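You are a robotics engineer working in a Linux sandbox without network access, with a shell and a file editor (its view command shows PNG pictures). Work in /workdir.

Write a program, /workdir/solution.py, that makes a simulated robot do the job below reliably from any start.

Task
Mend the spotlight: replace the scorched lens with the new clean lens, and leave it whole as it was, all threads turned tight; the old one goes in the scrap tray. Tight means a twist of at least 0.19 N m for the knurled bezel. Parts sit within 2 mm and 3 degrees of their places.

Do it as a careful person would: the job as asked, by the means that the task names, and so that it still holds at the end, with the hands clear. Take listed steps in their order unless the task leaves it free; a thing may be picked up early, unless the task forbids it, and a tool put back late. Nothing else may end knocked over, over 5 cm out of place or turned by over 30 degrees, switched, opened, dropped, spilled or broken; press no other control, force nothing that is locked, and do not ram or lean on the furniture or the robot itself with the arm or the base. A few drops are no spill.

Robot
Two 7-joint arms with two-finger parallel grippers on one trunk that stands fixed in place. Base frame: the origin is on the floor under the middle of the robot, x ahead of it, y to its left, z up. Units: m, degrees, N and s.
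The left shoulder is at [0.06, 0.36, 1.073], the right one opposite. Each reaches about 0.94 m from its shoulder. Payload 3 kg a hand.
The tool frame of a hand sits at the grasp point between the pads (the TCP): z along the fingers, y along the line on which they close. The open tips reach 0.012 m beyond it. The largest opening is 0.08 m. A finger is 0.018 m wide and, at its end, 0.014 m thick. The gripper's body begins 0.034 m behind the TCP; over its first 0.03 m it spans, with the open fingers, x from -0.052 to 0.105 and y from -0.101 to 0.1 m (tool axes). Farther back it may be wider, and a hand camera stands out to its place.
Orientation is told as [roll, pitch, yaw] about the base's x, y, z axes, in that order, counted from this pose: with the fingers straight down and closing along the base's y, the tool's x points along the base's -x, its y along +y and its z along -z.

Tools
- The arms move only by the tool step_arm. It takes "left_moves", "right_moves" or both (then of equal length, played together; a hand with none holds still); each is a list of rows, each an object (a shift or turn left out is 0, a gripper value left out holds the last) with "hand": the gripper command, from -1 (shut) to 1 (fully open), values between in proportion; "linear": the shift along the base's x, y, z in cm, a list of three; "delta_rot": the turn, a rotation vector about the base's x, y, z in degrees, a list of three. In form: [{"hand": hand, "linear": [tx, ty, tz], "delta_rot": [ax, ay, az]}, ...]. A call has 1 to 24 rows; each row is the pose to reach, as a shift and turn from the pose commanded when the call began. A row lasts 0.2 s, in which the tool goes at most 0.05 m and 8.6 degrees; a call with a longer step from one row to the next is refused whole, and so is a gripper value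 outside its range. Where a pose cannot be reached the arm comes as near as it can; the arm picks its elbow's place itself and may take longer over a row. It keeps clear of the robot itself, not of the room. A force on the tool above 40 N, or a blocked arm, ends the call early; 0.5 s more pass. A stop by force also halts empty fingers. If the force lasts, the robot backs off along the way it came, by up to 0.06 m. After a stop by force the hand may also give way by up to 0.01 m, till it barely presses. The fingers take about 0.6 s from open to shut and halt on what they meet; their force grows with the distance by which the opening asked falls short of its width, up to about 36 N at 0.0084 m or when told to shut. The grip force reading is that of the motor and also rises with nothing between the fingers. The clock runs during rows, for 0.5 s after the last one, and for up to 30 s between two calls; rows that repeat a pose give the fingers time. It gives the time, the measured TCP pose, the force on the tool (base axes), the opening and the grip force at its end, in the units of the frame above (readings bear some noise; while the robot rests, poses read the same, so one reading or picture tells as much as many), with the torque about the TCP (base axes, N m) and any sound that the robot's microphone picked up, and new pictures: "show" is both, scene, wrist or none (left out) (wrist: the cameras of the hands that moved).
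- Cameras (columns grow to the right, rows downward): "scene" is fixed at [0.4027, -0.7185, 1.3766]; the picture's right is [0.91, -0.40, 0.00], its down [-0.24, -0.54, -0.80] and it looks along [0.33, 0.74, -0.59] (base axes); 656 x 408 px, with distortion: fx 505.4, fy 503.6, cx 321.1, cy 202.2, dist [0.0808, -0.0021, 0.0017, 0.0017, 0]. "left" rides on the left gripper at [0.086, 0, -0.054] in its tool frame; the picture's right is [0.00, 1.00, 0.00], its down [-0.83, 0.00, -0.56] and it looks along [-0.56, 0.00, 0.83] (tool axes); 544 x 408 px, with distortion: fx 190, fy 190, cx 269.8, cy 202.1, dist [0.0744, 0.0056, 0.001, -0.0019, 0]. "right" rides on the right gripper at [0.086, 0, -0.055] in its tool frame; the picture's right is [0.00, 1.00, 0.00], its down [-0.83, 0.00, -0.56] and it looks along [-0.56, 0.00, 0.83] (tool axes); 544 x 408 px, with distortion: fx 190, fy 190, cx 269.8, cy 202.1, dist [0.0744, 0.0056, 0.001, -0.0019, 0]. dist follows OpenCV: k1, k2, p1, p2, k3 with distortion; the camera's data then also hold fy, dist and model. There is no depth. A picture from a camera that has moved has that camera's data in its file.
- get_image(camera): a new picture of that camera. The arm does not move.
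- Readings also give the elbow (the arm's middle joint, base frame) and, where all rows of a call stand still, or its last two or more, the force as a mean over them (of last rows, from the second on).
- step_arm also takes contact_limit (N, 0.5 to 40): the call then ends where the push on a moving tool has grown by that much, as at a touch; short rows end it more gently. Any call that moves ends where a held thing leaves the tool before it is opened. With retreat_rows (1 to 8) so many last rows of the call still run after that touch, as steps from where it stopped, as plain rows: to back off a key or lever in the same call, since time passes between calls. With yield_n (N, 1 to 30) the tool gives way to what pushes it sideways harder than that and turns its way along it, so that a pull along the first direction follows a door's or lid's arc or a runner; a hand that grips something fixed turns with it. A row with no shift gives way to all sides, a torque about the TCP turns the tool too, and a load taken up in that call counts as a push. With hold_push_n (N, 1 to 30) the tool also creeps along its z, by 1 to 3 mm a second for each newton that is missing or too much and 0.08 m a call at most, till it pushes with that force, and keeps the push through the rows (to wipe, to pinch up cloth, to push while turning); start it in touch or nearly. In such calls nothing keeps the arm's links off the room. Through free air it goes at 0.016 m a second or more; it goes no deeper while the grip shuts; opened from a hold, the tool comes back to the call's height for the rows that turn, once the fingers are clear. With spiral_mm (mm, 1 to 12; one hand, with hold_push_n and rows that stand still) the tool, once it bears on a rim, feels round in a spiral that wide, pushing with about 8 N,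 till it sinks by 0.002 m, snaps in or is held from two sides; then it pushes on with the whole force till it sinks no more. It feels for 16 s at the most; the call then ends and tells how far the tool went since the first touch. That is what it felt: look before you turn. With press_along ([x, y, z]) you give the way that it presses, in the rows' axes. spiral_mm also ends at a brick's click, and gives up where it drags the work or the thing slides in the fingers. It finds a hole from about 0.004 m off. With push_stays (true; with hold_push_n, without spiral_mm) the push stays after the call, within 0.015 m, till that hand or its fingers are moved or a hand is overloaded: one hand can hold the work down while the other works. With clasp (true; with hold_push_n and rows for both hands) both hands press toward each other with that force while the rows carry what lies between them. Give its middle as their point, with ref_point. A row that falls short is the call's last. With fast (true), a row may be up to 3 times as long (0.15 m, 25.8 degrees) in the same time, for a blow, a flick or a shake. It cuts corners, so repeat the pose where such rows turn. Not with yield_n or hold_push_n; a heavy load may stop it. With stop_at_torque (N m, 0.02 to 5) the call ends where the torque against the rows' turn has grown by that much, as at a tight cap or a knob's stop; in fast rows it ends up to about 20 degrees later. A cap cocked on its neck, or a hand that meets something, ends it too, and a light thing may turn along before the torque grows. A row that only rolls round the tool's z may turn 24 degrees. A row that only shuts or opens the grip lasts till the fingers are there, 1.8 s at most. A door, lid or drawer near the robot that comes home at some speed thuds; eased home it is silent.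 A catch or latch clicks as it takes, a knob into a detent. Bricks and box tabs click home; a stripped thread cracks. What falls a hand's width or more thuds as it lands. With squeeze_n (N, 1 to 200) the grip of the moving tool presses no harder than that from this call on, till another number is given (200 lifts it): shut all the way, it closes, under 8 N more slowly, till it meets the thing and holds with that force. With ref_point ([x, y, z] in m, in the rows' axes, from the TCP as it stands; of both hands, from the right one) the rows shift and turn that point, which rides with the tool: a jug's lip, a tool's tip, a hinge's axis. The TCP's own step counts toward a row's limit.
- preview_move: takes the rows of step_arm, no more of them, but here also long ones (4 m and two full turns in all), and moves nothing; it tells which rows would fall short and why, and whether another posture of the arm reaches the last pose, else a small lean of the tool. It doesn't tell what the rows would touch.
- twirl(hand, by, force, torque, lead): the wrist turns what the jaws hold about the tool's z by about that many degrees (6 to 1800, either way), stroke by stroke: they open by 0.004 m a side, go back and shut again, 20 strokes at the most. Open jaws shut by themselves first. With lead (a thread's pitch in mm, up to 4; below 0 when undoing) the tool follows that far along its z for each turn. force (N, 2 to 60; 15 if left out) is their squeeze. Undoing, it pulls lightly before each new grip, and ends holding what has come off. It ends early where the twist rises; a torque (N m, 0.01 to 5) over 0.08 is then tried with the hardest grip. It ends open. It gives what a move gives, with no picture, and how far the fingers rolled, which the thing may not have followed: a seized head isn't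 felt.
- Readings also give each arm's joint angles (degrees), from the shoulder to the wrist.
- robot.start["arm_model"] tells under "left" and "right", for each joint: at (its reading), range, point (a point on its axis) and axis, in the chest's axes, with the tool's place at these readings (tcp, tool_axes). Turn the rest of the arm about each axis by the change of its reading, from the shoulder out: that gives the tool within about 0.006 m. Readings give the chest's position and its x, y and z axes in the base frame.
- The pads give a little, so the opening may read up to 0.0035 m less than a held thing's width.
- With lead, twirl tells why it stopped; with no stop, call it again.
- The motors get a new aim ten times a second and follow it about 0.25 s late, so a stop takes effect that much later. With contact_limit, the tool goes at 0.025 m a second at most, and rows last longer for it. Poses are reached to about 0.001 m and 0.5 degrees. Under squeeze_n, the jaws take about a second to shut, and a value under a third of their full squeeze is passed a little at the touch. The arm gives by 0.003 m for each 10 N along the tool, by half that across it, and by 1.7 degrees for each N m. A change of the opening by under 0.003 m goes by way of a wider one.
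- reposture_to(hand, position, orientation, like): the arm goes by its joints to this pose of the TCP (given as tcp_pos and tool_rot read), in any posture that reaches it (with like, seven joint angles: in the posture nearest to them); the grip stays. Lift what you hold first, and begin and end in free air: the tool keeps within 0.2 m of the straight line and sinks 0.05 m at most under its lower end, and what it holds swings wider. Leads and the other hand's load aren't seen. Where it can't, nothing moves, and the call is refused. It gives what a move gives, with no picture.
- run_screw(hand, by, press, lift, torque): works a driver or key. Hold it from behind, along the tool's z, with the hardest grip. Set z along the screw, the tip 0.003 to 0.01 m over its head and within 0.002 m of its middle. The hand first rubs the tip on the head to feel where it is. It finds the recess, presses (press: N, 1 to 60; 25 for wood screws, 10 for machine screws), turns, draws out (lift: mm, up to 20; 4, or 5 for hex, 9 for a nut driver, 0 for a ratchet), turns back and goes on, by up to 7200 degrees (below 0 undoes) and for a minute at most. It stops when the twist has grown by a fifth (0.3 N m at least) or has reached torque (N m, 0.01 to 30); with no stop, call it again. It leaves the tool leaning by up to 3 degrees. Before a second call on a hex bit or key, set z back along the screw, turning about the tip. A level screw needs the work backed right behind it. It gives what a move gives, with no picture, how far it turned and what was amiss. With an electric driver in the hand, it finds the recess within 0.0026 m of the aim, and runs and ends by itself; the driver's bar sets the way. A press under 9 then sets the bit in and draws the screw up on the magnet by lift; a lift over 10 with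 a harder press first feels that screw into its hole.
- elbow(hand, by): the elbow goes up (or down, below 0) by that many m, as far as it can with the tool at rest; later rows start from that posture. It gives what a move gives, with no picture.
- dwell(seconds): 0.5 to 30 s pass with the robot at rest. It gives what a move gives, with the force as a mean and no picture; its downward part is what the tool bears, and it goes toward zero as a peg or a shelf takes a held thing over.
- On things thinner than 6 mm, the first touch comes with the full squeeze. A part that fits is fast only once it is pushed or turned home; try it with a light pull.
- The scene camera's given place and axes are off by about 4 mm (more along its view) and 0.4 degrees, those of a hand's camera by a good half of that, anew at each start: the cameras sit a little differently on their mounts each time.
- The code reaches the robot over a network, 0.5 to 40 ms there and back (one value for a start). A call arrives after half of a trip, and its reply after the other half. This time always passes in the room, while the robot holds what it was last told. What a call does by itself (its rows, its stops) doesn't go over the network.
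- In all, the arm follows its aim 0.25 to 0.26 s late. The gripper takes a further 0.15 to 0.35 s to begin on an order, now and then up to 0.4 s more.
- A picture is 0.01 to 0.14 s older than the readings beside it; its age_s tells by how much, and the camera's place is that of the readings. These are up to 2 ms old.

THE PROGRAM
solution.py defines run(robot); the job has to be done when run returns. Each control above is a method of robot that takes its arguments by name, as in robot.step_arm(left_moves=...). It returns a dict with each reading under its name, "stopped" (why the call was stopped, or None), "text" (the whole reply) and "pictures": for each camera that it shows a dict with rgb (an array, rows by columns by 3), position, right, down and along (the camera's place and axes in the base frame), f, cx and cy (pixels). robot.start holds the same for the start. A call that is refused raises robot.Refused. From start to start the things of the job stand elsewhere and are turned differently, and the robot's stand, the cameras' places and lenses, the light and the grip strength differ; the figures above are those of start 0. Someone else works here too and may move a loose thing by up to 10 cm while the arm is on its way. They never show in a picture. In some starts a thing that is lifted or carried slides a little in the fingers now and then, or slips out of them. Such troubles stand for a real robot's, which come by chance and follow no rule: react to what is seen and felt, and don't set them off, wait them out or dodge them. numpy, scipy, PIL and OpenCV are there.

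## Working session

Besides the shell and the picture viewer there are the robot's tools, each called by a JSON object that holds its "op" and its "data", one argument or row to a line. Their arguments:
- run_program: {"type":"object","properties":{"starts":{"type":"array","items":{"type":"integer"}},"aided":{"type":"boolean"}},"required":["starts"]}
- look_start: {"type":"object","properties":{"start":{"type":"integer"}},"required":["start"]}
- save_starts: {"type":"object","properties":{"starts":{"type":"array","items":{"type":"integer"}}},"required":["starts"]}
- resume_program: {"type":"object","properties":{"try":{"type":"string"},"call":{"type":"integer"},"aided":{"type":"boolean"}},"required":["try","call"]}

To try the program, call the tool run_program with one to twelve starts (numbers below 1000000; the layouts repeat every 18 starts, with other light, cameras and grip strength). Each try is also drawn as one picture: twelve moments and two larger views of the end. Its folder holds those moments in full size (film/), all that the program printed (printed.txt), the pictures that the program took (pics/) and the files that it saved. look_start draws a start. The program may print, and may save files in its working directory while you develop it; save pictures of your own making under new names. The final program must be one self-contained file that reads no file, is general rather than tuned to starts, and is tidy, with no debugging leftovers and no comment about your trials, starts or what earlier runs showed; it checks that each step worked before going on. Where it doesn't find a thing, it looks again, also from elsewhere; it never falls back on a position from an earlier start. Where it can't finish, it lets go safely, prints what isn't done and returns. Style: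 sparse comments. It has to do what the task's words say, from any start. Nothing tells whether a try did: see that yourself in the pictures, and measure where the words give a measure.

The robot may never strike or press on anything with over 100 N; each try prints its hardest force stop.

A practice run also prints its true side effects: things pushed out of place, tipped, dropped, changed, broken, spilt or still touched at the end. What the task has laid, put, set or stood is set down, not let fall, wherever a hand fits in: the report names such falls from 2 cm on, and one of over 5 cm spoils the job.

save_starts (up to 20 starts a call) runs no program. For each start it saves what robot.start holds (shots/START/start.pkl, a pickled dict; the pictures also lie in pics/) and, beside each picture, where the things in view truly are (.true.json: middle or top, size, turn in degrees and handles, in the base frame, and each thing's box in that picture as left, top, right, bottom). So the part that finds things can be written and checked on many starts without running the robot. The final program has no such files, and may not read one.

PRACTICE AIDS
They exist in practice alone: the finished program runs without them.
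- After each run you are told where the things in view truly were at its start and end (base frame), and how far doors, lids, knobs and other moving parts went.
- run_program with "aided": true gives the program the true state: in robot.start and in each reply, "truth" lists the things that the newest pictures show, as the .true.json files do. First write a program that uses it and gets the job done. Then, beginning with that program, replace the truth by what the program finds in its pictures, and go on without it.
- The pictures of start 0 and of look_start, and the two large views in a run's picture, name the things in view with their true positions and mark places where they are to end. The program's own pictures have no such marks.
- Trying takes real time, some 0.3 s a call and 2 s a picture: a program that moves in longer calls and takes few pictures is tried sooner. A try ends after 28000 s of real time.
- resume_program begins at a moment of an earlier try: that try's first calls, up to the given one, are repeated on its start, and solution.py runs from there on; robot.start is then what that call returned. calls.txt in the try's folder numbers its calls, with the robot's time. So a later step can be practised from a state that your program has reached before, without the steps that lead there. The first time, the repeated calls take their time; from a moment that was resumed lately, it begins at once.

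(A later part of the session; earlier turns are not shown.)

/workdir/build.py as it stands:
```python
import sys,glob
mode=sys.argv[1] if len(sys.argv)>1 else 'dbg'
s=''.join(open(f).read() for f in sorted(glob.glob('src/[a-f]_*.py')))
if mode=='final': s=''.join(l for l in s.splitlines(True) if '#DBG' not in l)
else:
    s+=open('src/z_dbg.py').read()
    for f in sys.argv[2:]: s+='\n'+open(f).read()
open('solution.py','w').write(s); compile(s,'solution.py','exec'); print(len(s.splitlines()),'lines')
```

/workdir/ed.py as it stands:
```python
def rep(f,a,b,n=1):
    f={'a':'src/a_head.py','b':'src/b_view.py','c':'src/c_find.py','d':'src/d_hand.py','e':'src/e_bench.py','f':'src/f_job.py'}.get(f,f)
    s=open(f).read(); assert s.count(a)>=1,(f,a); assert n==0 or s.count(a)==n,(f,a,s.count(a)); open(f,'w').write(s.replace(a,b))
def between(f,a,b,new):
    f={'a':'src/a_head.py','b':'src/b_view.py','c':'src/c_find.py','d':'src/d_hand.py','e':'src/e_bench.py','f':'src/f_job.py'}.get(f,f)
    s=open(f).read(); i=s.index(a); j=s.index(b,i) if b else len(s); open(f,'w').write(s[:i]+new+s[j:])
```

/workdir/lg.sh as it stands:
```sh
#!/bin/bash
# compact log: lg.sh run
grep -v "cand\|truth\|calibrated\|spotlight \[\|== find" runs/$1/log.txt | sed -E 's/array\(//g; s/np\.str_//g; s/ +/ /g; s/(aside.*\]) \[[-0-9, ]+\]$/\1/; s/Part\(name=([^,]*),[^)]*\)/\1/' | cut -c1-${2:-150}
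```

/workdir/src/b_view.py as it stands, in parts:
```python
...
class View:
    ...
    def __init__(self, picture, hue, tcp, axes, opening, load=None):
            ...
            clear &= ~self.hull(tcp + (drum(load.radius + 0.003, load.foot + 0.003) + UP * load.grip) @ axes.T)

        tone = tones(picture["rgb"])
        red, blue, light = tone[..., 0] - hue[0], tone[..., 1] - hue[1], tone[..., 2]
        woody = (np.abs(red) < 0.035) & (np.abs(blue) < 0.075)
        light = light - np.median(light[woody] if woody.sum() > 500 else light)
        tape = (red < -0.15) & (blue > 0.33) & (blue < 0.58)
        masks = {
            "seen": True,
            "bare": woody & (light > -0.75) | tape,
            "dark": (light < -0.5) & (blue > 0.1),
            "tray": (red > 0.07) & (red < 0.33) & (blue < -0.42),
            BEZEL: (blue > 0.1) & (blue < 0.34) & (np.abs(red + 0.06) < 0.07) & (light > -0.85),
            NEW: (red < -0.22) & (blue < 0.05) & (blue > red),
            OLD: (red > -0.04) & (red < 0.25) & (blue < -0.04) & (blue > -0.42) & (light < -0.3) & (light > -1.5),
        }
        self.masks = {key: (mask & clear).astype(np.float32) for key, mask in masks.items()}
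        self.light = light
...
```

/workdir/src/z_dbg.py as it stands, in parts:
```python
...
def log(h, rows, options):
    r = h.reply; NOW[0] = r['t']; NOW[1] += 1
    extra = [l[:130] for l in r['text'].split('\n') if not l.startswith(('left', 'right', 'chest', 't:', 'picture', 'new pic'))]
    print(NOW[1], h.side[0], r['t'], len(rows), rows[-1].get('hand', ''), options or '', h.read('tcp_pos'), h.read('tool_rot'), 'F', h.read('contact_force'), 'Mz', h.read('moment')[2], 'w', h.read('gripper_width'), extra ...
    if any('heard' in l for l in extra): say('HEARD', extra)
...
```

View /workdir/tmp/a.png

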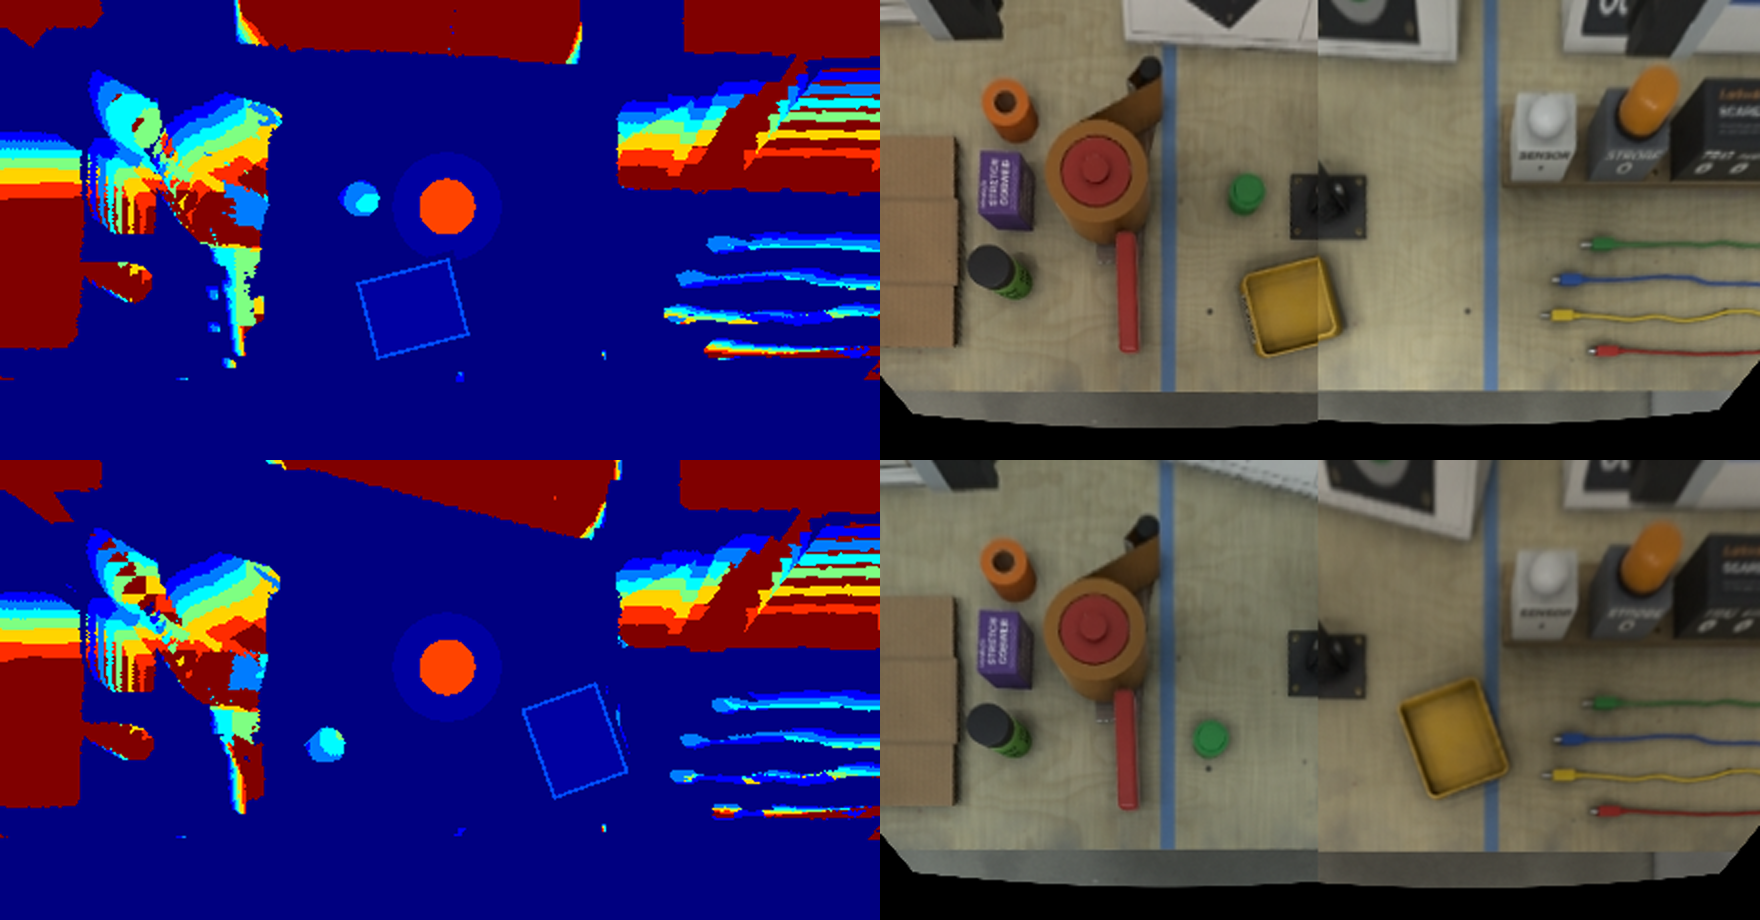

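```bash
cd /workdir && python - <<'EOF'
from ed import *
rep('b','''            "seen": True,
''','''            "seen": True,  #DBG
''')
EOF
python build.py dbg; cat > sm.sh <<'EOF'
#!/bin/bash
# one line per start: hitches, costly plans, margins
for d in runs/$1_*; do echo "${d#runs/}: $(grep -E 'HITCH|right it' $d/log.txt | sed -E 's/array\(//g; s/ +/ /g' | cut -c1-110 | tr '\n' '|') $(grep -oE 'plan [a-z ]+[0-9]* \([0-9]{3,}' $d/log.txt | tr '\n' '|') $(grep -oE 'lens 0\.09[0-9]*|screwed .*' $d/log.txt | sed -E 's/(screwed [0-9]+)\.[0-9]+/\1/' | tr '\n' ' ')"; done
EOF
chmod +x sm.sh
```

```text
1207 lines
```

{"op": "run_program", "data": {
  "starts": [90,91,92,93,94,95,96,97,98,99,100,101]
}}

```text
start 90: the program ran to its end; ended at 416 s after 281 calls; force stops 0; side effects: none; picture: runs/029_start90/film.png
truly, at the start (base frame, m): clean lens middle [0.786, 0.0, 0.749], turned 145.0 degrees; knurled bezel middle [0.765, -0.11, 0.825], turned -90.0 degrees; scorched lens middle [0.765, -0.11, 0.827], turned -90.0 degrees; scrap top [0.66, -0.25, 0.744], turned -91.0 degrees; red plug middle [0.585, -0.459, 0.746], turned -90.0 degrees; yellow plug middle [0.629, -0.402, 0.746], turned -90.0 degrees; red tape gun middle [0.734, 0.156, 0.769], turned 2.0 degrees; blue plug middle [0.673, -0.414, 0.746], turned -90.0 degrees; scrap tray middle [0.66, -0.25, 0.752], turned -91.0 degrees; glow paint jar middle [0.67, 0.28, 0.767], turned -90.0 degrees; green plug middle [0.717, -0.452, 0.746], turned -90.0 degrees; cobweb pack middle [0.77, 0.28, 0.758], turned -2.0 degrees
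truly, at the end (base frame, m): clean lens middle [0.765, -0.11, 0.827], turned 116.0 degrees; knurled bezel middle [0.765, -0.11, 0.825], turned -25.0 degrees; scorched lens middle [0.662, -0.25, 0.753], turned -89.0 degrees; scrap top [0.66, -0.25, 0.744], turned -91.0 degrees; red plug middle [0.585, -0.459, 0.746], turned -90.0 degrees; wall kit carton back bottom flap middle [0.626, 0.45, 0.751], turned to 0.0 degrees (shut 90.0, open 0.0); wall kit carton right bottom flap middle [0.63, 0.42, 0.744], turned to -0.0 degrees (shut 90.0, open 0.0); yellow plug middle [0.629, -0.402, 0.746], turned -90.0 degrees; blue plug middle [0.673, -0.414, 0.746], turned -90.0 degrees; wall kit carton front bottom flap middle [0.626, 0.6, 0.742], turned to 0.0 degrees (shut 90.0, open 0.0); wall kit carton left bottom flap middle [0.63, 0.63, 0.748], turned to 0.0 degrees (shut 90.0, open 0.0); glow paint jar middle [0.67, 0.28, 0.767], turned -90.0 degrees; wall kit carton back wall middle [0.715, 0.45, 0.751], turned to 178.0 degrees (shut 90.0, open 0.0); wall kit carton right wall middle [0.715, 0.42, 0.744], turned to 2.0 degrees (shut 90.0, open 0.0); green plug middle [0.717, -0.452, 0.746], turned -90.0 degrees; scrap tray middle [0.66, -0.25, 0.752], turned -91.0 degrees
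truly, parts that move: wall kit carton right bottom flap turns from 90 (shut) to 0 (open) degrees: -0 at the start, -0 to -0 on the way, -0 at the end; wall kit carton right wall turns from 90 (shut) to 0 (open) degrees: 2 at the start, 2 to 2 on the way, 2 at the end; wall kit carton back bottom flap turns from 90 (shut) to 0 (open) degrees: 0 at the start, 0 to 0 on the way, 0 at the end; wall kit carton back wall turns from 90 (shut) to 0 (open) degrees: 178 at the start, 178 to 178 on the way, 178 at the end; wall kit carton front bottom flap turns from 90 (shut) to 0 (open) degrees: 0 at the start, 0 to 0 on the way, 0 at the end; wall kit carton left bottom flap turns from 90 (shut) to 0 (open) degrees: 0 at the start, 0 to 0 on the way, 0 at the end; wall kit carton right top flap turns from 90 (shut) to 0 (open) degrees: -0 at the start, -0 to -0 on the way, -0 at the end
Done: the clean lens is in, the bezel is tight and the scorched lens is in the tray.

start 91: the program ran to its end; ended at 284 s after 197 calls; force stops 0; side effects: none; picture: runs/029_start91/film.png
truly, at the start (base frame, m): clean lens middle [0.701, -0.041, 0.749], turned 137.0 degrees; knurled bezel middle [0.815, -0.11, 0.825], turned -90.0 degrees; scorched lens middle [0.815, -0.11, 0.827], turned -90.0 degrees; scrap top [0.72, -0.211, 0.744], turned -119.0 degrees; glow paint jar middle [0.72, 0.28, 0.767], turned -90.0 degrees; yellow plug middle [0.679, -0.402, 0.746], turned -90.0 degrees; red tape gun middle [0.784, 0.156, 0.769], turned 2.0 degrees; red plug middle [0.635, -0.459, 0.746], turned -90.0 degrees; scrap tray middle [0.72, -0.211, 0.752], turned -119.0 degrees; blue plug middle [0.723, -0.414, 0.746], turned -90.0 degrees; green plug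 middle [0.767, -0.452, 0.746], turned -90.0 degrees; cobweb pack middle [0.82, 0.28, 0.758], turned -2.0 degrees; wall kit carton right bottom flap middle [0.68, 0.42, 0.744], turned to -0.0 degrees (shut 90.0, open 0.0)
truly, at the end (base frame, m): clean lens middle [0.815, -0.111, 0.827], turned 137.0 degrees; knurled bezel middle [0.815, -0.11, 0.825], turned -87.0 degrees; scorched lens middle [0.721, -0.21, 0.753], turned -86.0 degrees; scrap top [0.72, -0.211, 0.744], turned -119.0 degrees; red plug middle [0.635, -0.459, 0.746], turned -90.0 degrees; wall kit carton back bottom flap middle [0.676, 0.45, 0.751], turned to 0.0 degrees (shut 90.0, open 0.0); wall kit carton right bottom flap middle [0.68, 0.42, 0.744], turned to -0.0 degrees (shut 90.0, open 0.0); yellow plug middle [0.679, -0.402, 0.746], turned -90.0 degrees; wall kit carton front bottom flap middle [0.676, 0.6, 0.742], turned to 0.0 degrees (shut 90.0, open 0.0); blue plug middle [0.723, -0.414, 0.746], turned -90.0 degrees; wall kit carton left bottom flap middle [0.68, 0.63, 0.748], turned to 0.0 degrees (shut 90.0, open 0.0); glow paint jar middle [0.72, 0.28, 0.767], turned -90.0 degrees
truly, parts that move: wall kit carton right bottom flap turns from 90 (shut) to 0 (open) degrees: -0 at the start, -0 to -0 on the way, -0 at the end; wall kit carton back bottom flap turns from 90 (shut) to 0 (open) degrees: 0 at the start, 0 to 0 on the way, 0 at the end; wall kit carton right wall turns from 90 (shut) to 0 (open) degrees: 2 at the start, 2 to 2 on the way, 2 at the end; wall kit carton back wall turns from 90 (shut) to 0 (open) degrees: 178 at the start, 178 to 178 on the way, 178 at the end; wall kit carton front bottom flap turns from 90 (shut) to 0 (open) degrees: 0 at the start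, 0 to 0 on the way, 0 at the end; wall kit carton left bottom flap turns from 90 (shut) to 0 (open) degrees: 0 at the start, 0 to 0 on the way, 0 at the end; wall kit carton right top flap turns from 90 (shut) to 0 (open) degrees: -0 at the start, -0 to -0 on the way, -0 at the end; wall kit carton back top flap turns from 90 (shut) to 0 (open) degrees: 0 at the start, 0 to 0 on the way, 0 at the end
Done: the clean lens is in, the bezel is tight and the scorched lens is in the tray.

start 92: the program ran to its end; ended at 303 s after 231 calls; force stops 0; side effects: none; picture: runs/029_start92/film.png
truly, at the start (base frame, m): clean lens middle [0.699, -0.059, 0.749], turned 51.0 degrees; knurled bezel middle [0.765, 0.09, 0.825], turned -90.0 degrees; scorched lens middle [0.765, 0.09, 0.827], turned -90.0 degrees; scrap top [0.64, 0.078, 0.744], turned -167.0 degrees; red plug middle [0.585, -0.259, 0.746], turned -90.0 degrees; yellow plug middle [0.629, -0.202, 0.746], turned -90.0 degrees; blue plug middle [0.673, -0.214, 0.746], turned -90.0 degrees; green plug middle [0.717, -0.252, 0.746], turned -90.0 degrees; glow paint jar middle [0.67, 0.48, 0.767], turned -90.0 degrees; red tape gun middle [0.734, 0.356, 0.769], turned 2.0 degrees; scrap tray middle [0.64, 0.078, 0.752], turned -167.0 degrees
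truly, at the end (base frame, m): clean lens middle [0.765, 0.09, 0.827], turned 51.0 degrees; knurled bezel middle [0.765, 0.09, 0.825], turned 33.0 degrees; scorched lens middle [0.643, 0.078, 0.753], turned -95.0 degrees; scrap top [0.64, 0.078, 0.744], turned -167.0 degrees; glow paint jar middle [0.67, 0.48, 0.767], turned -90.0 degrees; red plug middle [0.585, -0.259, 0.746], turned -90.0 degrees; wall kit carton right bottom flap middle [0.63, 0.62, 0.744], turned to -0.0 degrees (shut 90.0, open 0.0); wall kit carton back bottom flap middle [0.626, 0.65, 0.751], turned to 0.0 degrees (shut 90.0, open 0.0); yellow plug middle [0.629, -0.202, 0.746], turned -90.0 degrees
truly, parts that move: wall kit carton right wall turns from 90 (shut) to 0 (open) degrees: 2 at the start, 2 to 2 on the way, 2 at the end; wall kit carton right bottom flap turns from 90 (shut) to 0 (open) degrees: -0 at the start, -0 to -0 on the way, -0 at the end; wall kit carton back wall turns from 90 (shut) to 0 (open) degrees: 178 at the start, 178 to 178 on the way, 178 at the end; wall kit carton back top flap turns from 90 (shut) to 0 (open) degrees: 0 at the start, 0 to 0 on the way, 0 at the end; wall kit carton back bottom flap turns from 90 (shut) to 0 (open) degrees: 0 at the start, 0 to 0 on the way, 0 at the end
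Done: the clean lens is in, the bezel is tight and the scorched lens is in the tray.

start 93: the program ran to its end; ended at 334 s after 243 calls; force stops 0; side effects: none; picture: runs/029_start93/film.png
truly, at the start (base frame, m): clean lens middle [0.668, 0.138, 0.749], turned 85.0 degrees; knurled bezel middle [0.765, -0.01, 0.825], turned -90.0 degrees; scorched lens middle [0.765, -0.01, 0.827], turned -90.0 degrees; scrap top [0.669, -0.17, 0.744], turned -70.0 degrees; yellow plug middle [0.629, -0.302, 0.746], turned -90.0 degrees; scrap tray middle [0.669, -0.17, 0.752], turned -70.0 degrees; red plug middle [0.585, -0.359, 0.746], turned -90.0 degrees; blue plug middle [0.673, -0.314, 0.746], turned -90.0 degrees; green plug middle [0.717, -0.352, 0.746], turned -90.0 degrees; glow paint jar middle [0.67, 0.38, 0.767], turned -90.0 degrees; red tape gun middle [0.734, 0.256, 0.769], turned 2.0 degrees
truly, at the end (base frame, m): clean lens middle [0.765, -0.01, 0.827], turned 85.0 degrees; knurled bezel middle [0.765, -0.01, 0.825], turned 38.0 degrees; scorched lens middle [0.67, -0.173, 0.753], turned -99.0 degrees; scrap top [0.669, -0.17, 0.744], turned -70.0 degrees; red plug middle [0.585, -0.359, 0.746], turned -90.0 degrees; wall kit carton back bottom flap middle [0.626, 0.55, 0.751], turned to 0.0 degrees (shut 90.0, open 0.0); wall kit carton right bottom flap middle [0.63, 0.52, 0.744], turned to -0.0 degrees (shut 90.0, open 0.0); glow paint jar middle [0.67, 0.38, 0.767], turned -90.0 degrees; yellow plug middle [0.629, -0.302, 0.746], turned -90.0 degrees; blue plug middle [0.673, -0.314, 0.746], turned -90.0 degrees; wall kit carton right wall middle [0.715, 0.52, 0.744], turned to 2.0 degrees (shut 90.0, open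 0.0); wall kit carton back wall middle [0.715, 0.55, 0.751], turned to 178.0 degrees (shut 90.0, open 0.0); green plug middle [0.717, -0.352, 0.746], turned -90.0 degrees
truly, parts that move: wall kit carton right bottom flap turns from 90 (shut) to 0 (open) degrees: -0 at the start, -0 to -0 on the way, -0 at the end; wall kit carton right wall turns from 90 (shut) to 0 (open) degrees: 2 at the start, 2 to 2 on the way, 2 at the end; wall kit carton back bottom flap turns from 90 (shut) to 0 (open) degrees: 0 at the start, 0 to 0 on the way, 0 at the end; wall kit carton back wall turns from 90 (shut) to 0 (open) degrees: 178 at the start, 178 to 178 on the way, 178 at the end; wall kit carton right top flap turns from 90 (shut) to 0 (open) degrees: -0 at the start, -0 to -0 on the way, -0 at the end; wall kit carton back top flap turns from 90 (shut) to 0 (open) degrees: 0 at the start, 0 to 0 on the way, 0 at the end
Done: the clean lens is in, the bezel is tight and the scorched lens is in the tray.

start 94: the program ran to its end; ended at 324 s after 205 calls; force stops 0; side effects: none; picture: runs/029_start94/film.png
truly, at the start (base frame, m): clean lens middle [0.878, 0.083, 0.749], turned -73.0 degrees; knurled bezel middle [0.765, -0.01, 0.825], turned -90.0 degrees; scorched lens middle [0.765, -0.01, 0.827], turned -90.0 degrees; scrap top [0.691, -0.176, 0.744], turned -96.0 degrees; yellow plug middle [0.629, -0.302, 0.746], turned -90.0 degrees; red plug middle [0.585, -0.359, 0.746], turned -90.0 degrees; blue plug middle [0.673, -0.314, 0.746], turned -90.0 degrees; glow paint jar middle [0.67, 0.38, 0.767], turned -90.0 degrees; scrap tray middle [0.691, -0.176, 0.752], turned -96.0 degrees; red tape gun middle [0.734, 0.256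, 0.769], turned 2.0 degrees; green plug middle [0.717, -0.352, 0.746], turned -90.0 degrees
truly, at the end (base frame, m): clean lens middle [0.765, -0.009, 0.827], turned -79.0 degrees; knurled bezel middle [0.921, -0.028, 0.753], turned -98.0 degrees; scorched lens middle [0.692, -0.178, 0.753], turned -85.0 degrees; scrap top [0.691, -0.176, 0.744], turned -96.0 degrees; red plug middle [0.585, -0.359, 0.746], turned -90.0 degrees; glow paint jar middle [0.67, 0.38, 0.767], turned -90.0 degrees; yellow plug middle [0.629, -0.302, 0.746], turned -90.0 degrees; blue plug middle [0.673, -0.314, 0.746], turned -90.0 degrees; green plug middle [0.717, -0.352, 0.746], turned -90.0 degrees
truly, parts that move: wall kit carton right bottom flap turns from 90 (shut) to 0 (open) degrees: -0 at the start, -0 to -0 on the way, -0 at the end; wall kit carton right wall turns from 90 (shut) to 0 (open) degrees: 2 at the start, 2 to 2 on the way, 2 at the end; wall kit carton back bottom flap turns from 90 (shut) to 0 (open) degrees: 0 at the start, 0 to 0 on the way, 0 at the end; wall kit carton back wall turns from 90 (shut) to 0 (open) degrees: 178 at the start, 178 to 178 on the way, 178 at the end
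Stopped: the bezel is out of reach. Not done: screw the bezel on tight; see that the scorched lens is still in the tray.

start 95: the program ran to its end; ended at 299 s after 211 calls; force stops 0; side effects: none; picture: runs/029_start95/film.png
truly, at the start (base frame, m): clean lens middle [0.819, -0.035, 0.749], turned 7.0 degrees; knurled bezel middle [0.765, 0.09, 0.825], turned -90.0 degrees; scorched lens middle [0.765, 0.09, 0.827], turned -90.0 degrees; scrap top [0.633, 0.095, 0.744], turned 27.0 degrees; yellow plug middle [0.629, -0.202, 0.746], turned -90.0 degrees; blue plug middle [0.673, -0.214, 0.746], turned -90.0 degrees; red plug middle [0.585, -0.259, 0.746], turned -90.0 degrees; green plug middle [0.717, -0.252, 0.746], turned -90.0 degrees; glow paint jar middle [0.67, 0.48, 0.767], turned -90.0 degrees; red tape gun middle [0.734, 0.356, 0.769], turned 2.0 degrees; cobweb pack middle [0.77, 0.48, 0.758], turned -2.0 degrees; scrap tray middle [0.633, 0.095, 0.752], turned 27.0 degrees; wall kit carton right bottom flap middle [0.63, 0.62, 0.744], turned to -0.0 degrees (shut 90.0, open 0.0); wall kit carton back bottom flap middle [0.626, 0.65, 0.751], turned to 0.0 degrees (shut 90.0, open 0.0); wall kit carton right wall middle [0.715, 0.62, 0.744], turned to 2.0 degrees (shut 90.0, open 0.0); marking tape roll middle [0.87, 0.48, 0.752], turned 0.0 degrees
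truly, at the end (base frame, m): clean lens middle [0.765, 0.09, 0.827], turned 55.0 degrees; knurled bezel middle [0.765, 0.09, 0.825], turned 31.0 degrees; scorched lens middle [0.633, 0.095, 0.753], turned -94.0 degrees; scrap top [0.633, 0.095, 0.744], turned 27.0 degrees; glow paint jar middle [0.67, 0.48, 0.767], turned -90.0 degrees; red plug middle [0.585, -0.259, 0.746], turned -90.0 degrees; yellow plug middle [0.629, -0.202, 0.746], turned -90.0 degrees
truly, parts that move: wall kit carton right bottom flap turns from 90 (shut) to 0 (open) degrees: -0 at the start, -0 to -0 on the way, -0 at the end; wall kit carton back bottom flap turns from 90 (shut) to 0 (open) degrees: 0 at the start, 0 to 0 on the way, 0 at the end; wall kit carton right wall turns from 90 (shut) to 0 (open) degrees: 2 at the start, 2 to 2 on the way, 2 at the end; wall kit carton back wall turns from 90 (shut) to 0 (open) degrees: 178 at the start, 178 to 178 on the way, 178 at the end; wall kit carton back top flap turns from 90 (shut) to 0 (open) degrees: 0 at the start, 0 to 0 on the way, 0 at the end; wall kit carton right top flap turns from 90 (shut) to 0 (open) degrees: -0 at the start, -0 to -0 on the way, -0 at the end
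Done: the clean lens is in, the bezel is tight and the scorched lens is in the tray.

start 96: the program ran to its end; ended at 309 s after 217 calls; force stops 0; side effects: none; picture: runs/029_start96/film.png
truly, at the start (base frame, m): clean lens middle [0.735, -0.131, 0.749], turned -161.0 degrees; knurled bezel middle [0.765, -0.01, 0.825], turned -90.0 degrees; scorched lens middle [0.765, -0.01, 0.827], turned -90.0 degrees; scrap top [0.669, 0.058, 0.744], turned 158.0 degrees; yellow plug middle [0.629, -0.302, 0.746], turned -90.0 degrees; red plug middle [0.585, -0.359, 0.746], turned -90.0 degrees; blue plug middle [0.673, -0.314, 0.746], turned -90.0 degrees; scrap tray middle [0.669, 0.058, 0.752], turned 158.0 degrees; green plug middle [0.717, -0.352, 0.746], turned -90.0 degrees; red tape gun middle [0.734, 0.256, 0.769], turned 2.0 degrees; glow paint jar middle [0.67, 0.38, 0.767], turned -90.0 degrees
truly, at the end (base frame, m): clean lens middle [0.765, -0.011, 0.827], turned -161.0 degrees; knurled bezel middle [0.765, -0.01, 0.825], turned 9.0 degrees; scorched lens middle [0.671, 0.056, 0.753], turned -158.0 degrees; scrap top [0.669, 0.058, 0.744], turned 158.0 degrees; red plug middle [0.585, -0.359, 0.746], turned -90.0 degrees; wall kit carton back bottom flap middle [0.626, 0.55, 0.751], turned to 0.0 degrees (shut 90.0, open 0.0); wall kit carton right bottom flap middle [0.63, 0.52, 0.744], turned to -0.0 degrees (shut 90.0, open 0.0); glow paint jar middle [0.67, 0.38, 0.767], turned -90.0 degrees; yellow plug middle [0.629, -0.302, 0.746], turned -90.0 degrees; blue plug middle [0.673, -0.314, 0.746], turned -90.0 degrees; wall kit carton right wall middle [0.715, 0.52, 0.744], turned to 2.0 degrees (shut 90.0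, open 0.0); wall kit carton back wall middle [0.715, 0.55, 0.751], turned to 178.0 degrees (shut 90.0, open 0.0); green plug middle [0.717, -0.352, 0.746], turned -90.0 degrees
truly, parts that move: wall kit carton right bottom flap turns from 90 (shut) to 0 (open) degrees: -0 at the start, -0 to -0 on the way, -0 at the end; wall kit carton right wall turns from 90 (shut) to 0 (open) degrees: 2 at the start, 2 to 2 on the way, 2 at the end; wall kit carton back bottom flap turns from 90 (shut) to 0 (open) degrees: 0 at the start, 0 to 0 on the way, 0 at the end; wall kit carton back wall turns from 90 (shut) to 0 (open) degrees: 178 at the start, 178 to 178 on the way, 178 at the end
Done: the clean lens is in, the bezel is tight and the scorched lens is in the tray.

start 97: the program ran to its end; ended at 342 s after 236 calls; force stops 0; side effects: none; picture: runs/029_start97/film.png
truly, at the start (base frame, m): clean lens middle [0.662, 0.055, 0.749], turned 75.0 degrees; knurled bezel middle [0.765, 0.09, 0.825], turned -90.0 degrees; scorched lens middle [0.765, 0.09, 0.827], turned -90.0 degrees; scrap top [0.707, -0.058, 0.744], turned -92.0 degrees; yellow plug middle [0.629, -0.202, 0.746], turned -90.0 degrees; blue plug middle [0.673, -0.214, 0.746], turned -90.0 degrees; red plug middle [0.585, -0.259, 0.746], turned -90.0 degrees; green plug middle [0.717, -0.252, 0.746], turned -90.0 degrees; scrap tray middle [0.707, -0.058, 0.752], turned -92.0 degrees; red tape gun middle [0.734, 0.356, 0.769], turned 2.0 degrees; glow paint jar middle [0.67, 0.48, 0.767], turned -90.0 degrees
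truly, at the end (base frame, m): clean lens middle [0.765, 0.091, 0.827], turned 44.0 degrees; knurled bezel middle [0.765, 0.09, 0.825], turned 32.0 degrees; scorched lens middle [0.708, -0.058, 0.753], turned -122.0 degrees; scrap top [0.707, -0.058, 0.744], turned -92.0 degrees; glow paint jar middle [0.67, 0.48, 0.767], turned -90.0 degrees; red plug middle [0.585, -0.259, 0.746], turned -90.0 degrees; wall kit carton right bottom flap middle [0.63, 0.62, 0.744], turned to -0.0 degrees (shut 90.0, open 0.0); wall kit carton back bottom flap middle [0.626, 0.65, 0.751], turned to 0.0 degrees (shut 90.0, open 0.0); yellow plug middle [0.629, -0.202, 0.746], turned -90.0 degrees
truly, parts that move: wall kit carton right bottom flap turns from 90 (shut) to 0 (open) degrees: -0 at the start, -0 to -0 on the way, -0 at the end; wall kit carton back wall turns from 90 (shut) to 0 (open) degrees: 178 at the start, 178 to 178 on the way, 178 at the end; wall kit carton back top flap turns from 90 (shut) to 0 (open) degrees: 0 at the start, 0 to 0 on the way, 0 at the end; wall kit carton back bottom flap turns from 90 (shut) to 0 (open) degrees: 0 at the start, 0 to 0 on the way, 0 at the end
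Done: the clean lens is in, the bezel is tight and the scorched lens is in the tray.

start 98: the program ran to its end; ended at 207 s after 117 calls; force stops 0; side effects: none; picture: runs/029_start98/film.png
truly, at the start (base frame, m): clean lens middle [0.712, 0.087, 0.749], turned -4.0 degrees; knurled bezel middle [0.765, -0.01, 0.825], turned -90.0 degrees; scorched lens middle [0.765, -0.01, 0.827], turned -90.0 degrees; scrap top [0.653, -0.132, 0.744], turned -86.0 degrees; scrap tray middle [0.653, -0.132, 0.752], turned -86.0 degrees; yellow plug middle [0.629, -0.302, 0.746], turned -90.0 degrees; red plug middle [0.585, -0.359, 0.746], turned -90.0 degrees; blue plug middle [0.673, -0.314, 0.746], turned -90.0 degrees; glow paint jar middle [0.67, 0.38, 0.767], turned -90.0 degrees; green plug middle [0.717, -0.352, 0.746], turned -90.0 degrees; red tape gun middle [0.734, 0.256, 0.769], turned 2.0 degrees; cobweb pack middle [0.77, 0.38, 0.758], turned -2.0 degrees
truly, at the end (base frame, m): clean lens middle [0.712, 0.087, 0.749], turned -4.0 degrees; knurled bezel middle [0.906, 0.001, 0.753], turned -57.0 degrees; scorched lens middle [0.765, -0.01, 0.827], turned -90.0 degrees; scrap top [0.653, -0.132, 0.744], turned -86.0 degrees; red plug middle [0.585, -0.359, 0.746], turned -90.0 degrees; wall kit carton back bottom flap middle [0.626, 0.55, 0.751], turned to 0.0 degrees (shut 90.0, open 0.0); wall kit carton right bottom flap middle [0.63, 0.52, 0.744], turned to -0.0 degrees (shut 90.0, open 0.0); glow paint jar middle [0.67, 0.38, 0.767], turned -90.0 degrees; yellow plug middle [0.629, -0.302, 0.746], turned -90.0 degrees; blue plug middle [0.673, -0.314, 0.746], turned -90.0 degrees; wall kit carton right wall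 middle [0.715, 0.52, 0.744], turned to 2.0 degrees (shut 90.0, open 0.0); wall kit carton back wall middle [0.715, 0.55, 0.751], turned to 178.0 degrees (shut 90.0, open 0.0); green plug middle [0.717, -0.352, 0.746], turned -90.0 degrees; wall kit carton front bottom flap middle [0.626, 0.7, 0.742], turned to 0.0 degrees (shut 90.0, open 0.0)
truly, parts that move: wall kit carton right bottom flap turns from 90 (shut) to 0 (open) degrees: -0 at the start, -0 to -0 on the way, -0 at the end; wall kit carton right wall turns from 90 (shut) to 0 (open) degrees: 2 at the start, 2 to 2 on the way, 2 at the end; wall kit carton back bottom flap turns from 90 (shut) to 0 (open) degrees: 0 at the start, 0 to 0 on the way, 0 at the end; wall kit carton back wall turns from 90 (shut) to 0 (open) degrees: 178 at the start, 178 to 178 on the way, 178 at the end; wall kit carton front bottom flap turns from 90 (shut) to 0 (open) degrees: 0 at the start, 0 to 0 on the way, 0 at the end
Stopped: the bezel is out of reach. Not done: take the bezel off; put the scorched lens in the scrap tray; put the clean lens in; screw the bezel on tight; see that the scorched lens is still in the tray.

start 99: the program ran to its end; ended at 306 s after 221 calls; force stops 0; side effects: none; picture: runs/029_start99/film.png
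truly, at the start (base frame, m): clean lens middle [0.583, -0.069, 0.749], turned 173.0 degrees; knurled bezel middle [0.765, -0.11, 0.825], turned -90.0 degrees; scorched lens middle [0.765, -0.11, 0.827], turned -90.0 degrees; scrap top [0.625, -0.186, 0.744], turned -76.0 degrees; red tape gun middle [0.734, 0.156, 0.769], turned 2.0 degrees; glow paint jar middle [0.67, 0.28, 0.767], turned -90.0 degrees; yellow plug middle [0.629, -0.402, 0.746], turned -90.0 degrees; red plug middle [0.585, -0.459, 0.746], turned -90.0 degrees; blue plug middle [0.673, -0.414, 0.746], turned -90.0 degrees; cobweb pack middle [0.77, 0.28, 0.758], turned -2.0 degrees; scrap tray middle [0.625, -0.186, 0.752], turned -76.0 degrees; green plug middle [0.717, -0.452, 0.746], turned -90.0 degrees; marking tape roll middle [0.87, 0.28, 0.752], turned 0.0 degrees; wall kit carton right bottom flap middle [0.63, 0.42, 0.744], turned to -0.0 degrees (shut 90.0, open 0.0); wall kit carton right wall middle [0.715, 0.42, 0.744], turned to 2.0 degrees (shut 90.0, open 0.0); wall kit carton back bottom flap middle [0.626, 0.45, 0.751], turned to 0.0 degrees (shut 90.0, open 0.0)
truly, at the end (base frame, m): clean lens middle [0.765, -0.111, 0.827], turned 172.0 degrees; knurled bezel middle [0.765, -0.11, 0.825], turned -81.0 degrees; scorched lens middle [0.625, -0.184, 0.753], turned -94.0 degrees; scrap top [0.625, -0.186, 0.744], turned -76.0 degrees; red plug middle [0.585, -0.459, 0.746], turned -90.0 degrees; wall kit carton back bottom flap middle [0.626, 0.45, 0.751], turned to 0.0 degrees (shut 90.0, open 0.0); yellow plug middle [0.629, -0.402, 0.746], turned -90.0 degrees; wall kit carton right bottom flap middle [0.63, 0.42, 0.744], turned to -0.0 degrees (shut 90.0, open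 0.0); blue plug middle [0.673, -0.414, 0.746], turned -90.0 degrees; wall kit carton front bottom flap middle [0.626, 0.6, 0.742], turned to 0.0 degrees (shut 90.0, open 0.0); wall kit carton left bottom flap middle [0.63, 0.63, 0.748], turned to 0.0 degrees (shut 90.0, open 0.0); glow paint jar middle [0.67, 0.28, 0.767], turned -90.0 degrees; wall kit carton back wall middle [0.715, 0.45, 0.751], turned to 178.0 degrees (shut 90.0, open 0.0); green plug middle [0.717, -0.452, 0.746], turned -90.0 degrees; wall kit carton right wall middle [0.715, 0.42, 0.744], turned to 2.0 degrees (shut 90.0, open 0.0)
truly, parts that move: wall kit carton right bottom flap turns from 90 (shut) to 0 (open) degrees: -0 at the start, -0 to -0 on the way, -0 at the end; wall kit carton right wall turns from 90 (shut) to 0 (open) degrees: 2 at the start, 2 to 2 on the way, 2 at the end; wall kit carton back bottom flap turns from 90 (shut) to 0 (open) degrees: 0 at the start, 0 to 0 on the way, 0 at the end; wall kit carton back wall turns from 90 (shut) to 0 (open) degrees: 178 at the start, 178 to 178 on the way, 178 at the end; wall kit carton front bottom flap turns from 90 (shut) to 0 (open) degrees: 0 at the start, 0 to 0 on the way, 0 at the end; wall kit carton left bottom flap turns from 90 (shut) to 0 (open) degrees: 0 at the start, 0 to 0 on the way, 0 at the end
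Done: the clean lens is in, the bezel is tight and the scorched lens is in the tray.

start 100: the program ran to its end; ended at 352 s after 257 calls; force stops 0; side effects: none; picture: runs/029_start100/film.png
truly, at the start (base frame, m): clean lens middle [0.775, 0.097, 0.749], turned 23.0 degrees; knurled bezel middle [0.765, -0.01, 0.825], turned -90.0 degrees; scorched lens middle [0.765, -0.01, 0.827], turned -90.0 degrees; scrap top [0.639, 0.035, 0.744], turned -166.0 degrees; glow paint jar middle [0.67, 0.38, 0.767], turned -90.0 degrees; yellow plug middle [0.629, -0.302, 0.746], turned -90.0 degrees; blue plug middle [0.673, -0.314, 0.746], turned -90.0 degrees; red tape gun middle [0.734, 0.256, 0.769], turned 2.0 degrees; wall kit carton right bottom flap middle [0.63, 0.52, 0.744], turned to -0.0 degrees (shut 90.0, open 0.0); cobweb pack middle [0.77, 0.38, 0.758], turned -2.0 degrees; wall kit carton back bottom flap middle [0.626, 0.55, 0.751], turned to 0.0 degrees (shut 90.0, open 0.0); scrap tray middle [0.639, 0.035, 0.752], turned -166.0 degrees; green plug middle [0.717, -0.352, 0.746], turned -90.0 degrees; red plug middle [0.585, -0.359, 0.746], turned -90.0 degrees; wall kit carton right wall middle [0.715, 0.52, 0.744], turned to 2.0 degrees (shut 90.0, open 0.0); wall kit carton back wall middle [0.715, 0.55, 0.751], turned to 178.0 degrees (shut 90.0, open 0.0)
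truly, at the end (base frame, m): clean lens middle [0.764, -0.01, 0.827], turned 5.0 degrees; knurled bezel middle [0.765, -0.01, 0.825], turned -78.0 degrees; scorched lens middle [0.64, 0.033, 0.753], turned -62.0 degrees; scrap top [0.639, 0.035, 0.744], turned -166.0 degrees; red plug middle [0.585, -0.359, 0.746], turned -90.0 degrees; glow paint jar middle [0.67, 0.38, 0.767], turned -90.0 degrees; yellow plug middle [0.629, -0.302, 0.746], turned -90.0 degrees; blue plug middle [0.673, -0.314, 0.746], turned -90.0 degrees; wall kit carton right wall middle [0.715, 0.52, 0.744], turned to 2.0 degrees (shut 90.0, open 0.0); wall kit carton back wall middle [0.715, 0.55, 0.751], turned to 178.0 degrees (shut 90.0, open 0.0); green plug middle [0.717, -0.352, 0.746], turned -90.0 degrees
truly, parts that move: wall kit carton right bottom flap turns from 90 (shut) to 0 (open) degrees: -0 at the start, -0 to -0 on the way, -0 at the end; wall kit carton back bottom flap turns from 90 (shut) to 0 (open) degrees: 0 at the start, 0 to 0 on the way, 0 at the end; wall kit carton right wall turns from 90 (shut) to 0 (open) degrees: 2 at the start, 2 to 2 on the way, 2 at the end; wall kit carton back wall turns from 90 (shut) to 0 (open) degrees: 178 at the start, 178 to 178 on the way, 178 at the end; wall kit carton right top flap turns from 90 (shut) to 0 (open) degrees: -0 at the start, -0 to -0 on the way, -0 at the end; wall kit carton front bottom flap turns from 90 (shut) to 0 (open) degrees: 0 at the start, 0 to 0 on the way, 0 at the end
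Done: the clean lens is in, the bezel is tight and the scorched lens is in the tray.

start 101: the program ran to its end; ended at 358 s after 246 calls; force stops 0; side effects: none; picture: runs/029_start101/film.png
truly, at the start (base frame, m): clean lens middle [0.633, 0.155, 0.749], turned -176.0 degrees; knurled bezel middle [0.765, 0.09, 0.825], turned -90.0 degrees; scorched lens middle [0.765, 0.09, 0.827], turned -90.0 degrees; scrap top [0.64, 0.0, 0.744], turned -104.0 degrees; red tape gun middle [0.734, 0.356, 0.769], turned 2.0 degrees; red plug middle [0.585, -0.259, 0.746], turned -90.0 degrees; yellow plug middle [0.629, -0.202, 0.746], turned -90.0 degrees; glow paint jar middle [0.67, 0.48, 0.767], turned -90.0 degrees; blue plug middle [0.673, -0.214, 0.746], turned -90.0 degrees; green plug middle [0.717, -0.252, 0.746], turned -90.0 degrees; cobweb pack middle [0.77, 0.48, 0.758], turned -2.0 degrees; scrap tray middle [0.64, 0.0, 0.752], turned -104.0 degrees; wall kit carton right bottom flap middle [0.63, 0.62, 0.744], turned to -0.0 degrees (shut 90.0, open 0.0); marking tape roll middle [0.87, 0.48, 0.752], turned 0.0 degrees; wall kit carton right wall middle [0.715, 0.62, 0.744], turned to 2.0 degrees (shut 90.0, open 0.0); wall kit carton back bottom flap middle [0.626, 0.65, 0.751], turned to 0.0 degrees (shut 90.0, open 0.0)
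truly, at the end (base frame, m): clean lens middle [0.765, 0.09, 0.827], turned 146.0 degrees; knurled bezel middle [0.765, 0.09, 0.825], turned 32.0 degrees; scorched lens middle [0.642, -0.001, 0.753], turned -101.0 degrees; scrap top [0.64, 0.0, 0.744], turned -104.0 degrees; red plug middle [0.585, -0.259, 0.746], turned -90.0 degrees; yellow plug middle [0.629, -0.202, 0.746], turned -90.0 degrees
truly, parts that move: wall kit carton right bottom flap turns from 90 (shut) to 0 (open) degrees: -0 at the start, -0 to -0 on the way, -0 at the end; wall kit carton right wall turns from 90 (shut) to 0 (open) degrees: 2 at the start, 2 to 2 on the way, 2 at the end; wall kit carton back bottom flap turns from 90 (shut) to 0 (open) degrees: 0 at the start, 0 to 0 on the way, 0 at the end; wall kit carton back wall turns from 90 (shut) to 0 (open) degrees: 178 at the start, 178 to 178 on the way, 178 at the end; wall kit carton back top flap turns from 90 (shut) to 0 (open) degrees: 0 at the start, 0 to 0 on the way, 0 at the end; wall kit carton right top flap turns from 90 (shut) to 0 (open) degrees: -0 at the start, -0 to -0 on the way, -0 at the end
Done: the clean lens is in, the bezel is tight and the scorched lens is in the tray.
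```

```bash
cd /workdir; ./sm.sh 029; for s in 94 98; do echo "--- $s"; ./lg.sh 029_start$s 170 | tail -22; done
```

```text
029_start100:   lens 0.0941 screwed 1082 0.2 
029_start101: [126 189.4] HITCH fit_clean_lens Hitch('the clean lens does not go onto its seat')|  lens 0.0938 screwed 1084 -0.2 
029_start90: [126 193.3] HITCH fit_clean_lens slip clean lens [ 0.7648 -0.1097 0.8761]|[183 277.7] HITCH fit_bezel slip bezel [ 0.7907 -0.1927 0.8351]|  lens 0.0943 screwed 1081 -0.2 
029_start91:   lens 0.094 screwed 1081 0.1 
029_start92:   lens 0.0941 screwed 1083 0.1 
029_start93:   lens 0.094 screwed 1082 0.1 
029_start94: [63 99.0] HITCH remove_bezel slip bezel [0.7008 0.0828 0.8276]|[85 137.3] right it bezel ()|[193 309.5] HITCH fit_bezel Hitch('the bezel is out of reach')|[195 312.1] HITCH fit_bezel Hitch('the bezel is out of reach')|[197 314.0] HITCH fit_bezel Hitch('the bezel is out of reach')|[199 315.9] HITCH fit_bezel Hitch('the bezel is out of reach')|[201 317.9] HITCH fit_bezel Hitch('the bezel is out of reach')|[203 319.9] HITCH fit_bezel Hitch('the bezel is out of reach')|  lens 0.094 
029_start95:   lens 0.0942 screwed 1085 -0.3 
029_start96:   lens 0.0938 screwed 1082 -0.2 
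029_start97: [120 184.3] HITCH fit_clean_lens Hitch('the clean lens does not go onto its seat')|  lens 0.094 screwed 1083 0.1 
029_start98: [69 101.1] HITCH remove_bezel slip bezel [ 0.7725 -0.0391 0.8755]|[78 119.0] HITCH remove_bezel Hitch('the bezel is out of reach')|[87 139.2] HITCH remove_bezel Hitch('the bezel is out of reach')|[96 159.5] HITCH remove_bezel Hitch('the bezel is out of reach')|[105 179.4] HITCH remove_bezel Hitch('the bezel is out of reach')|[114 198.2] HITCH remove_bezel Hitch('the bezel is out of reach')|  
029_start99:   lens 0.0936 screwed 1083 -0.3 
--- 94
[129 208.1] plan tray (5, 'right', [ 0.6925, -0.1775, 0.7635]), [ 0. , 0. , 176.1032]))
[136 219.9] == put the clean lens in
[136 219.9] plan clean lens 0 (81, 'left', [0.8762, 0.0812, 0.7625]), [ 0. , -28. , 1.1451]))
[142 233.2] plan clean lens 0 (83, 'left', [0.8801, 0.0898, 0.7625]), [ 0. , -28. , 1.7721]))
[154 248.7] aside clean lens 0 [0.7 0.085 0.7655] [ 0. -28. -3.245]
[161 260.8] plan clean lens 0 (1, 'right', [0.6997, 0.0838, 0.7595]), [ 0. , 0. , -35.2463]))
[177 287.4] in hand clean lens [ 0.1503 -0.0011 0.191 ] 0 0.51
[182 294.6] seat clean lens -0.7 [ 0.6775 0.0509 -0.691 ]
[190 305.4] lens 0.094 [0.6923 0.4148] 0.59
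[190 305.4] == screw the bezel on tight
[193 309.5] plan bezel 0 None
[193 309.5] HITCH fit_bezel Hitch('the bezel is out of reach')
[195 312.1] plan bezel 0 None
[195 312.1] HITCH fit_bezel Hitch('the bezel is out of reach')
[197 314.0] plan bezel 0 None
[197 314.0] HITCH fit_bezel Hitch('the bezel is out of reach')
[199 315.9] plan bezel 0 None
[199 315.9] HITCH fit_bezel Hitch('the bezel is out of reach')
[201 317.9] plan bezel 0 None
[201 317.9] HITCH fit_bezel Hitch('the bezel is out of reach')
[203 319.9] plan bezel 0 None
[203 319.9] HITCH fit_bezel Hitch('the bezel is out of reach')
--- 98
[68 98.6] aside bezel 3 [ 0.79 -0.1275 0.7562] [ 0. 0. 67.6828]
[69 101.1] HITCH remove_bezel slip bezel [ 0.7725 -0.0391 0.8755]
[72 107.8] leads bezel [([ 0.8327, -0.264 , 0.7651]), 1.3), ([ 0.8327, -0.264 , 0.7651]), 1.17), ([0.9381, 0.1516, 0.7621]), 1.34)]
[78 119.0] inspect bezel [0.9047 0.0016 0.7529] 4 0.38 0.31
[78 119.0] plan bezel 0 None
[78 119.0] HITCH remove_bezel Hitch('the bezel is out of reach')
[81 127.8] leads bezel [([ 0.8105, -0.238 , 0.7687]), 1.06), ([0.925 , 0.1789, 0.7671]), 1.09), ([0.925 , 0.1789, 0.7671]), 1.06)]
[87 139.2] inspect bezel [0.9052 0.0015 0.7523] 4 0.38 0.3
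[87 139.2] plan bezel 0 None
[87 139.2] HITCH remove_bezel Hitch('the bezel is out of reach')
[90 148.1] leads bezel [([ 0.8092, -0.2376, 0.7695]), 1.06), ([0.931 , 0.1514, 0.7656]), 1.1), ([0.9233, 0.1764, 0.7692]), 1.04)]
[96 159.5] inspect bezel [0.9053 0.0019 0.7521] 5 0.37 0.29
[96 159.5] plan bezel 0 None
[96 159.5] HITCH remove_bezel Hitch('the bezel is out of reach')
[99 168.1] leads bezel [([ 0.8112, -0.24 , 0.7662]), 1.05), ([0.9293, 0.1503, 0.7676]), 1.09), ([0.9213, 0.1701, 0.7711]), 1.05)]
[105 179.4] inspect bezel [0.9051 0.0017 0.7523] 4 0.38 0.3
[105 179.4] plan bezel 0 None
[105 179.4] HITCH remove_bezel Hitch('the bezel is out of reach')
[108 187.8] leads bezel [([ 0.8089, -0.2385, 0.7686]), 1.07), ([0.922 , 0.1756, 0.7698]), 1.09)]
[114 198.2] inspect bezel [0.9044 0.0014 0.7536] 4 0.37 0.32
[114 198.2] plan bezel 0 None
[114 198.2] HITCH remove_bezel Hitch('the bezel is out of reach')
```

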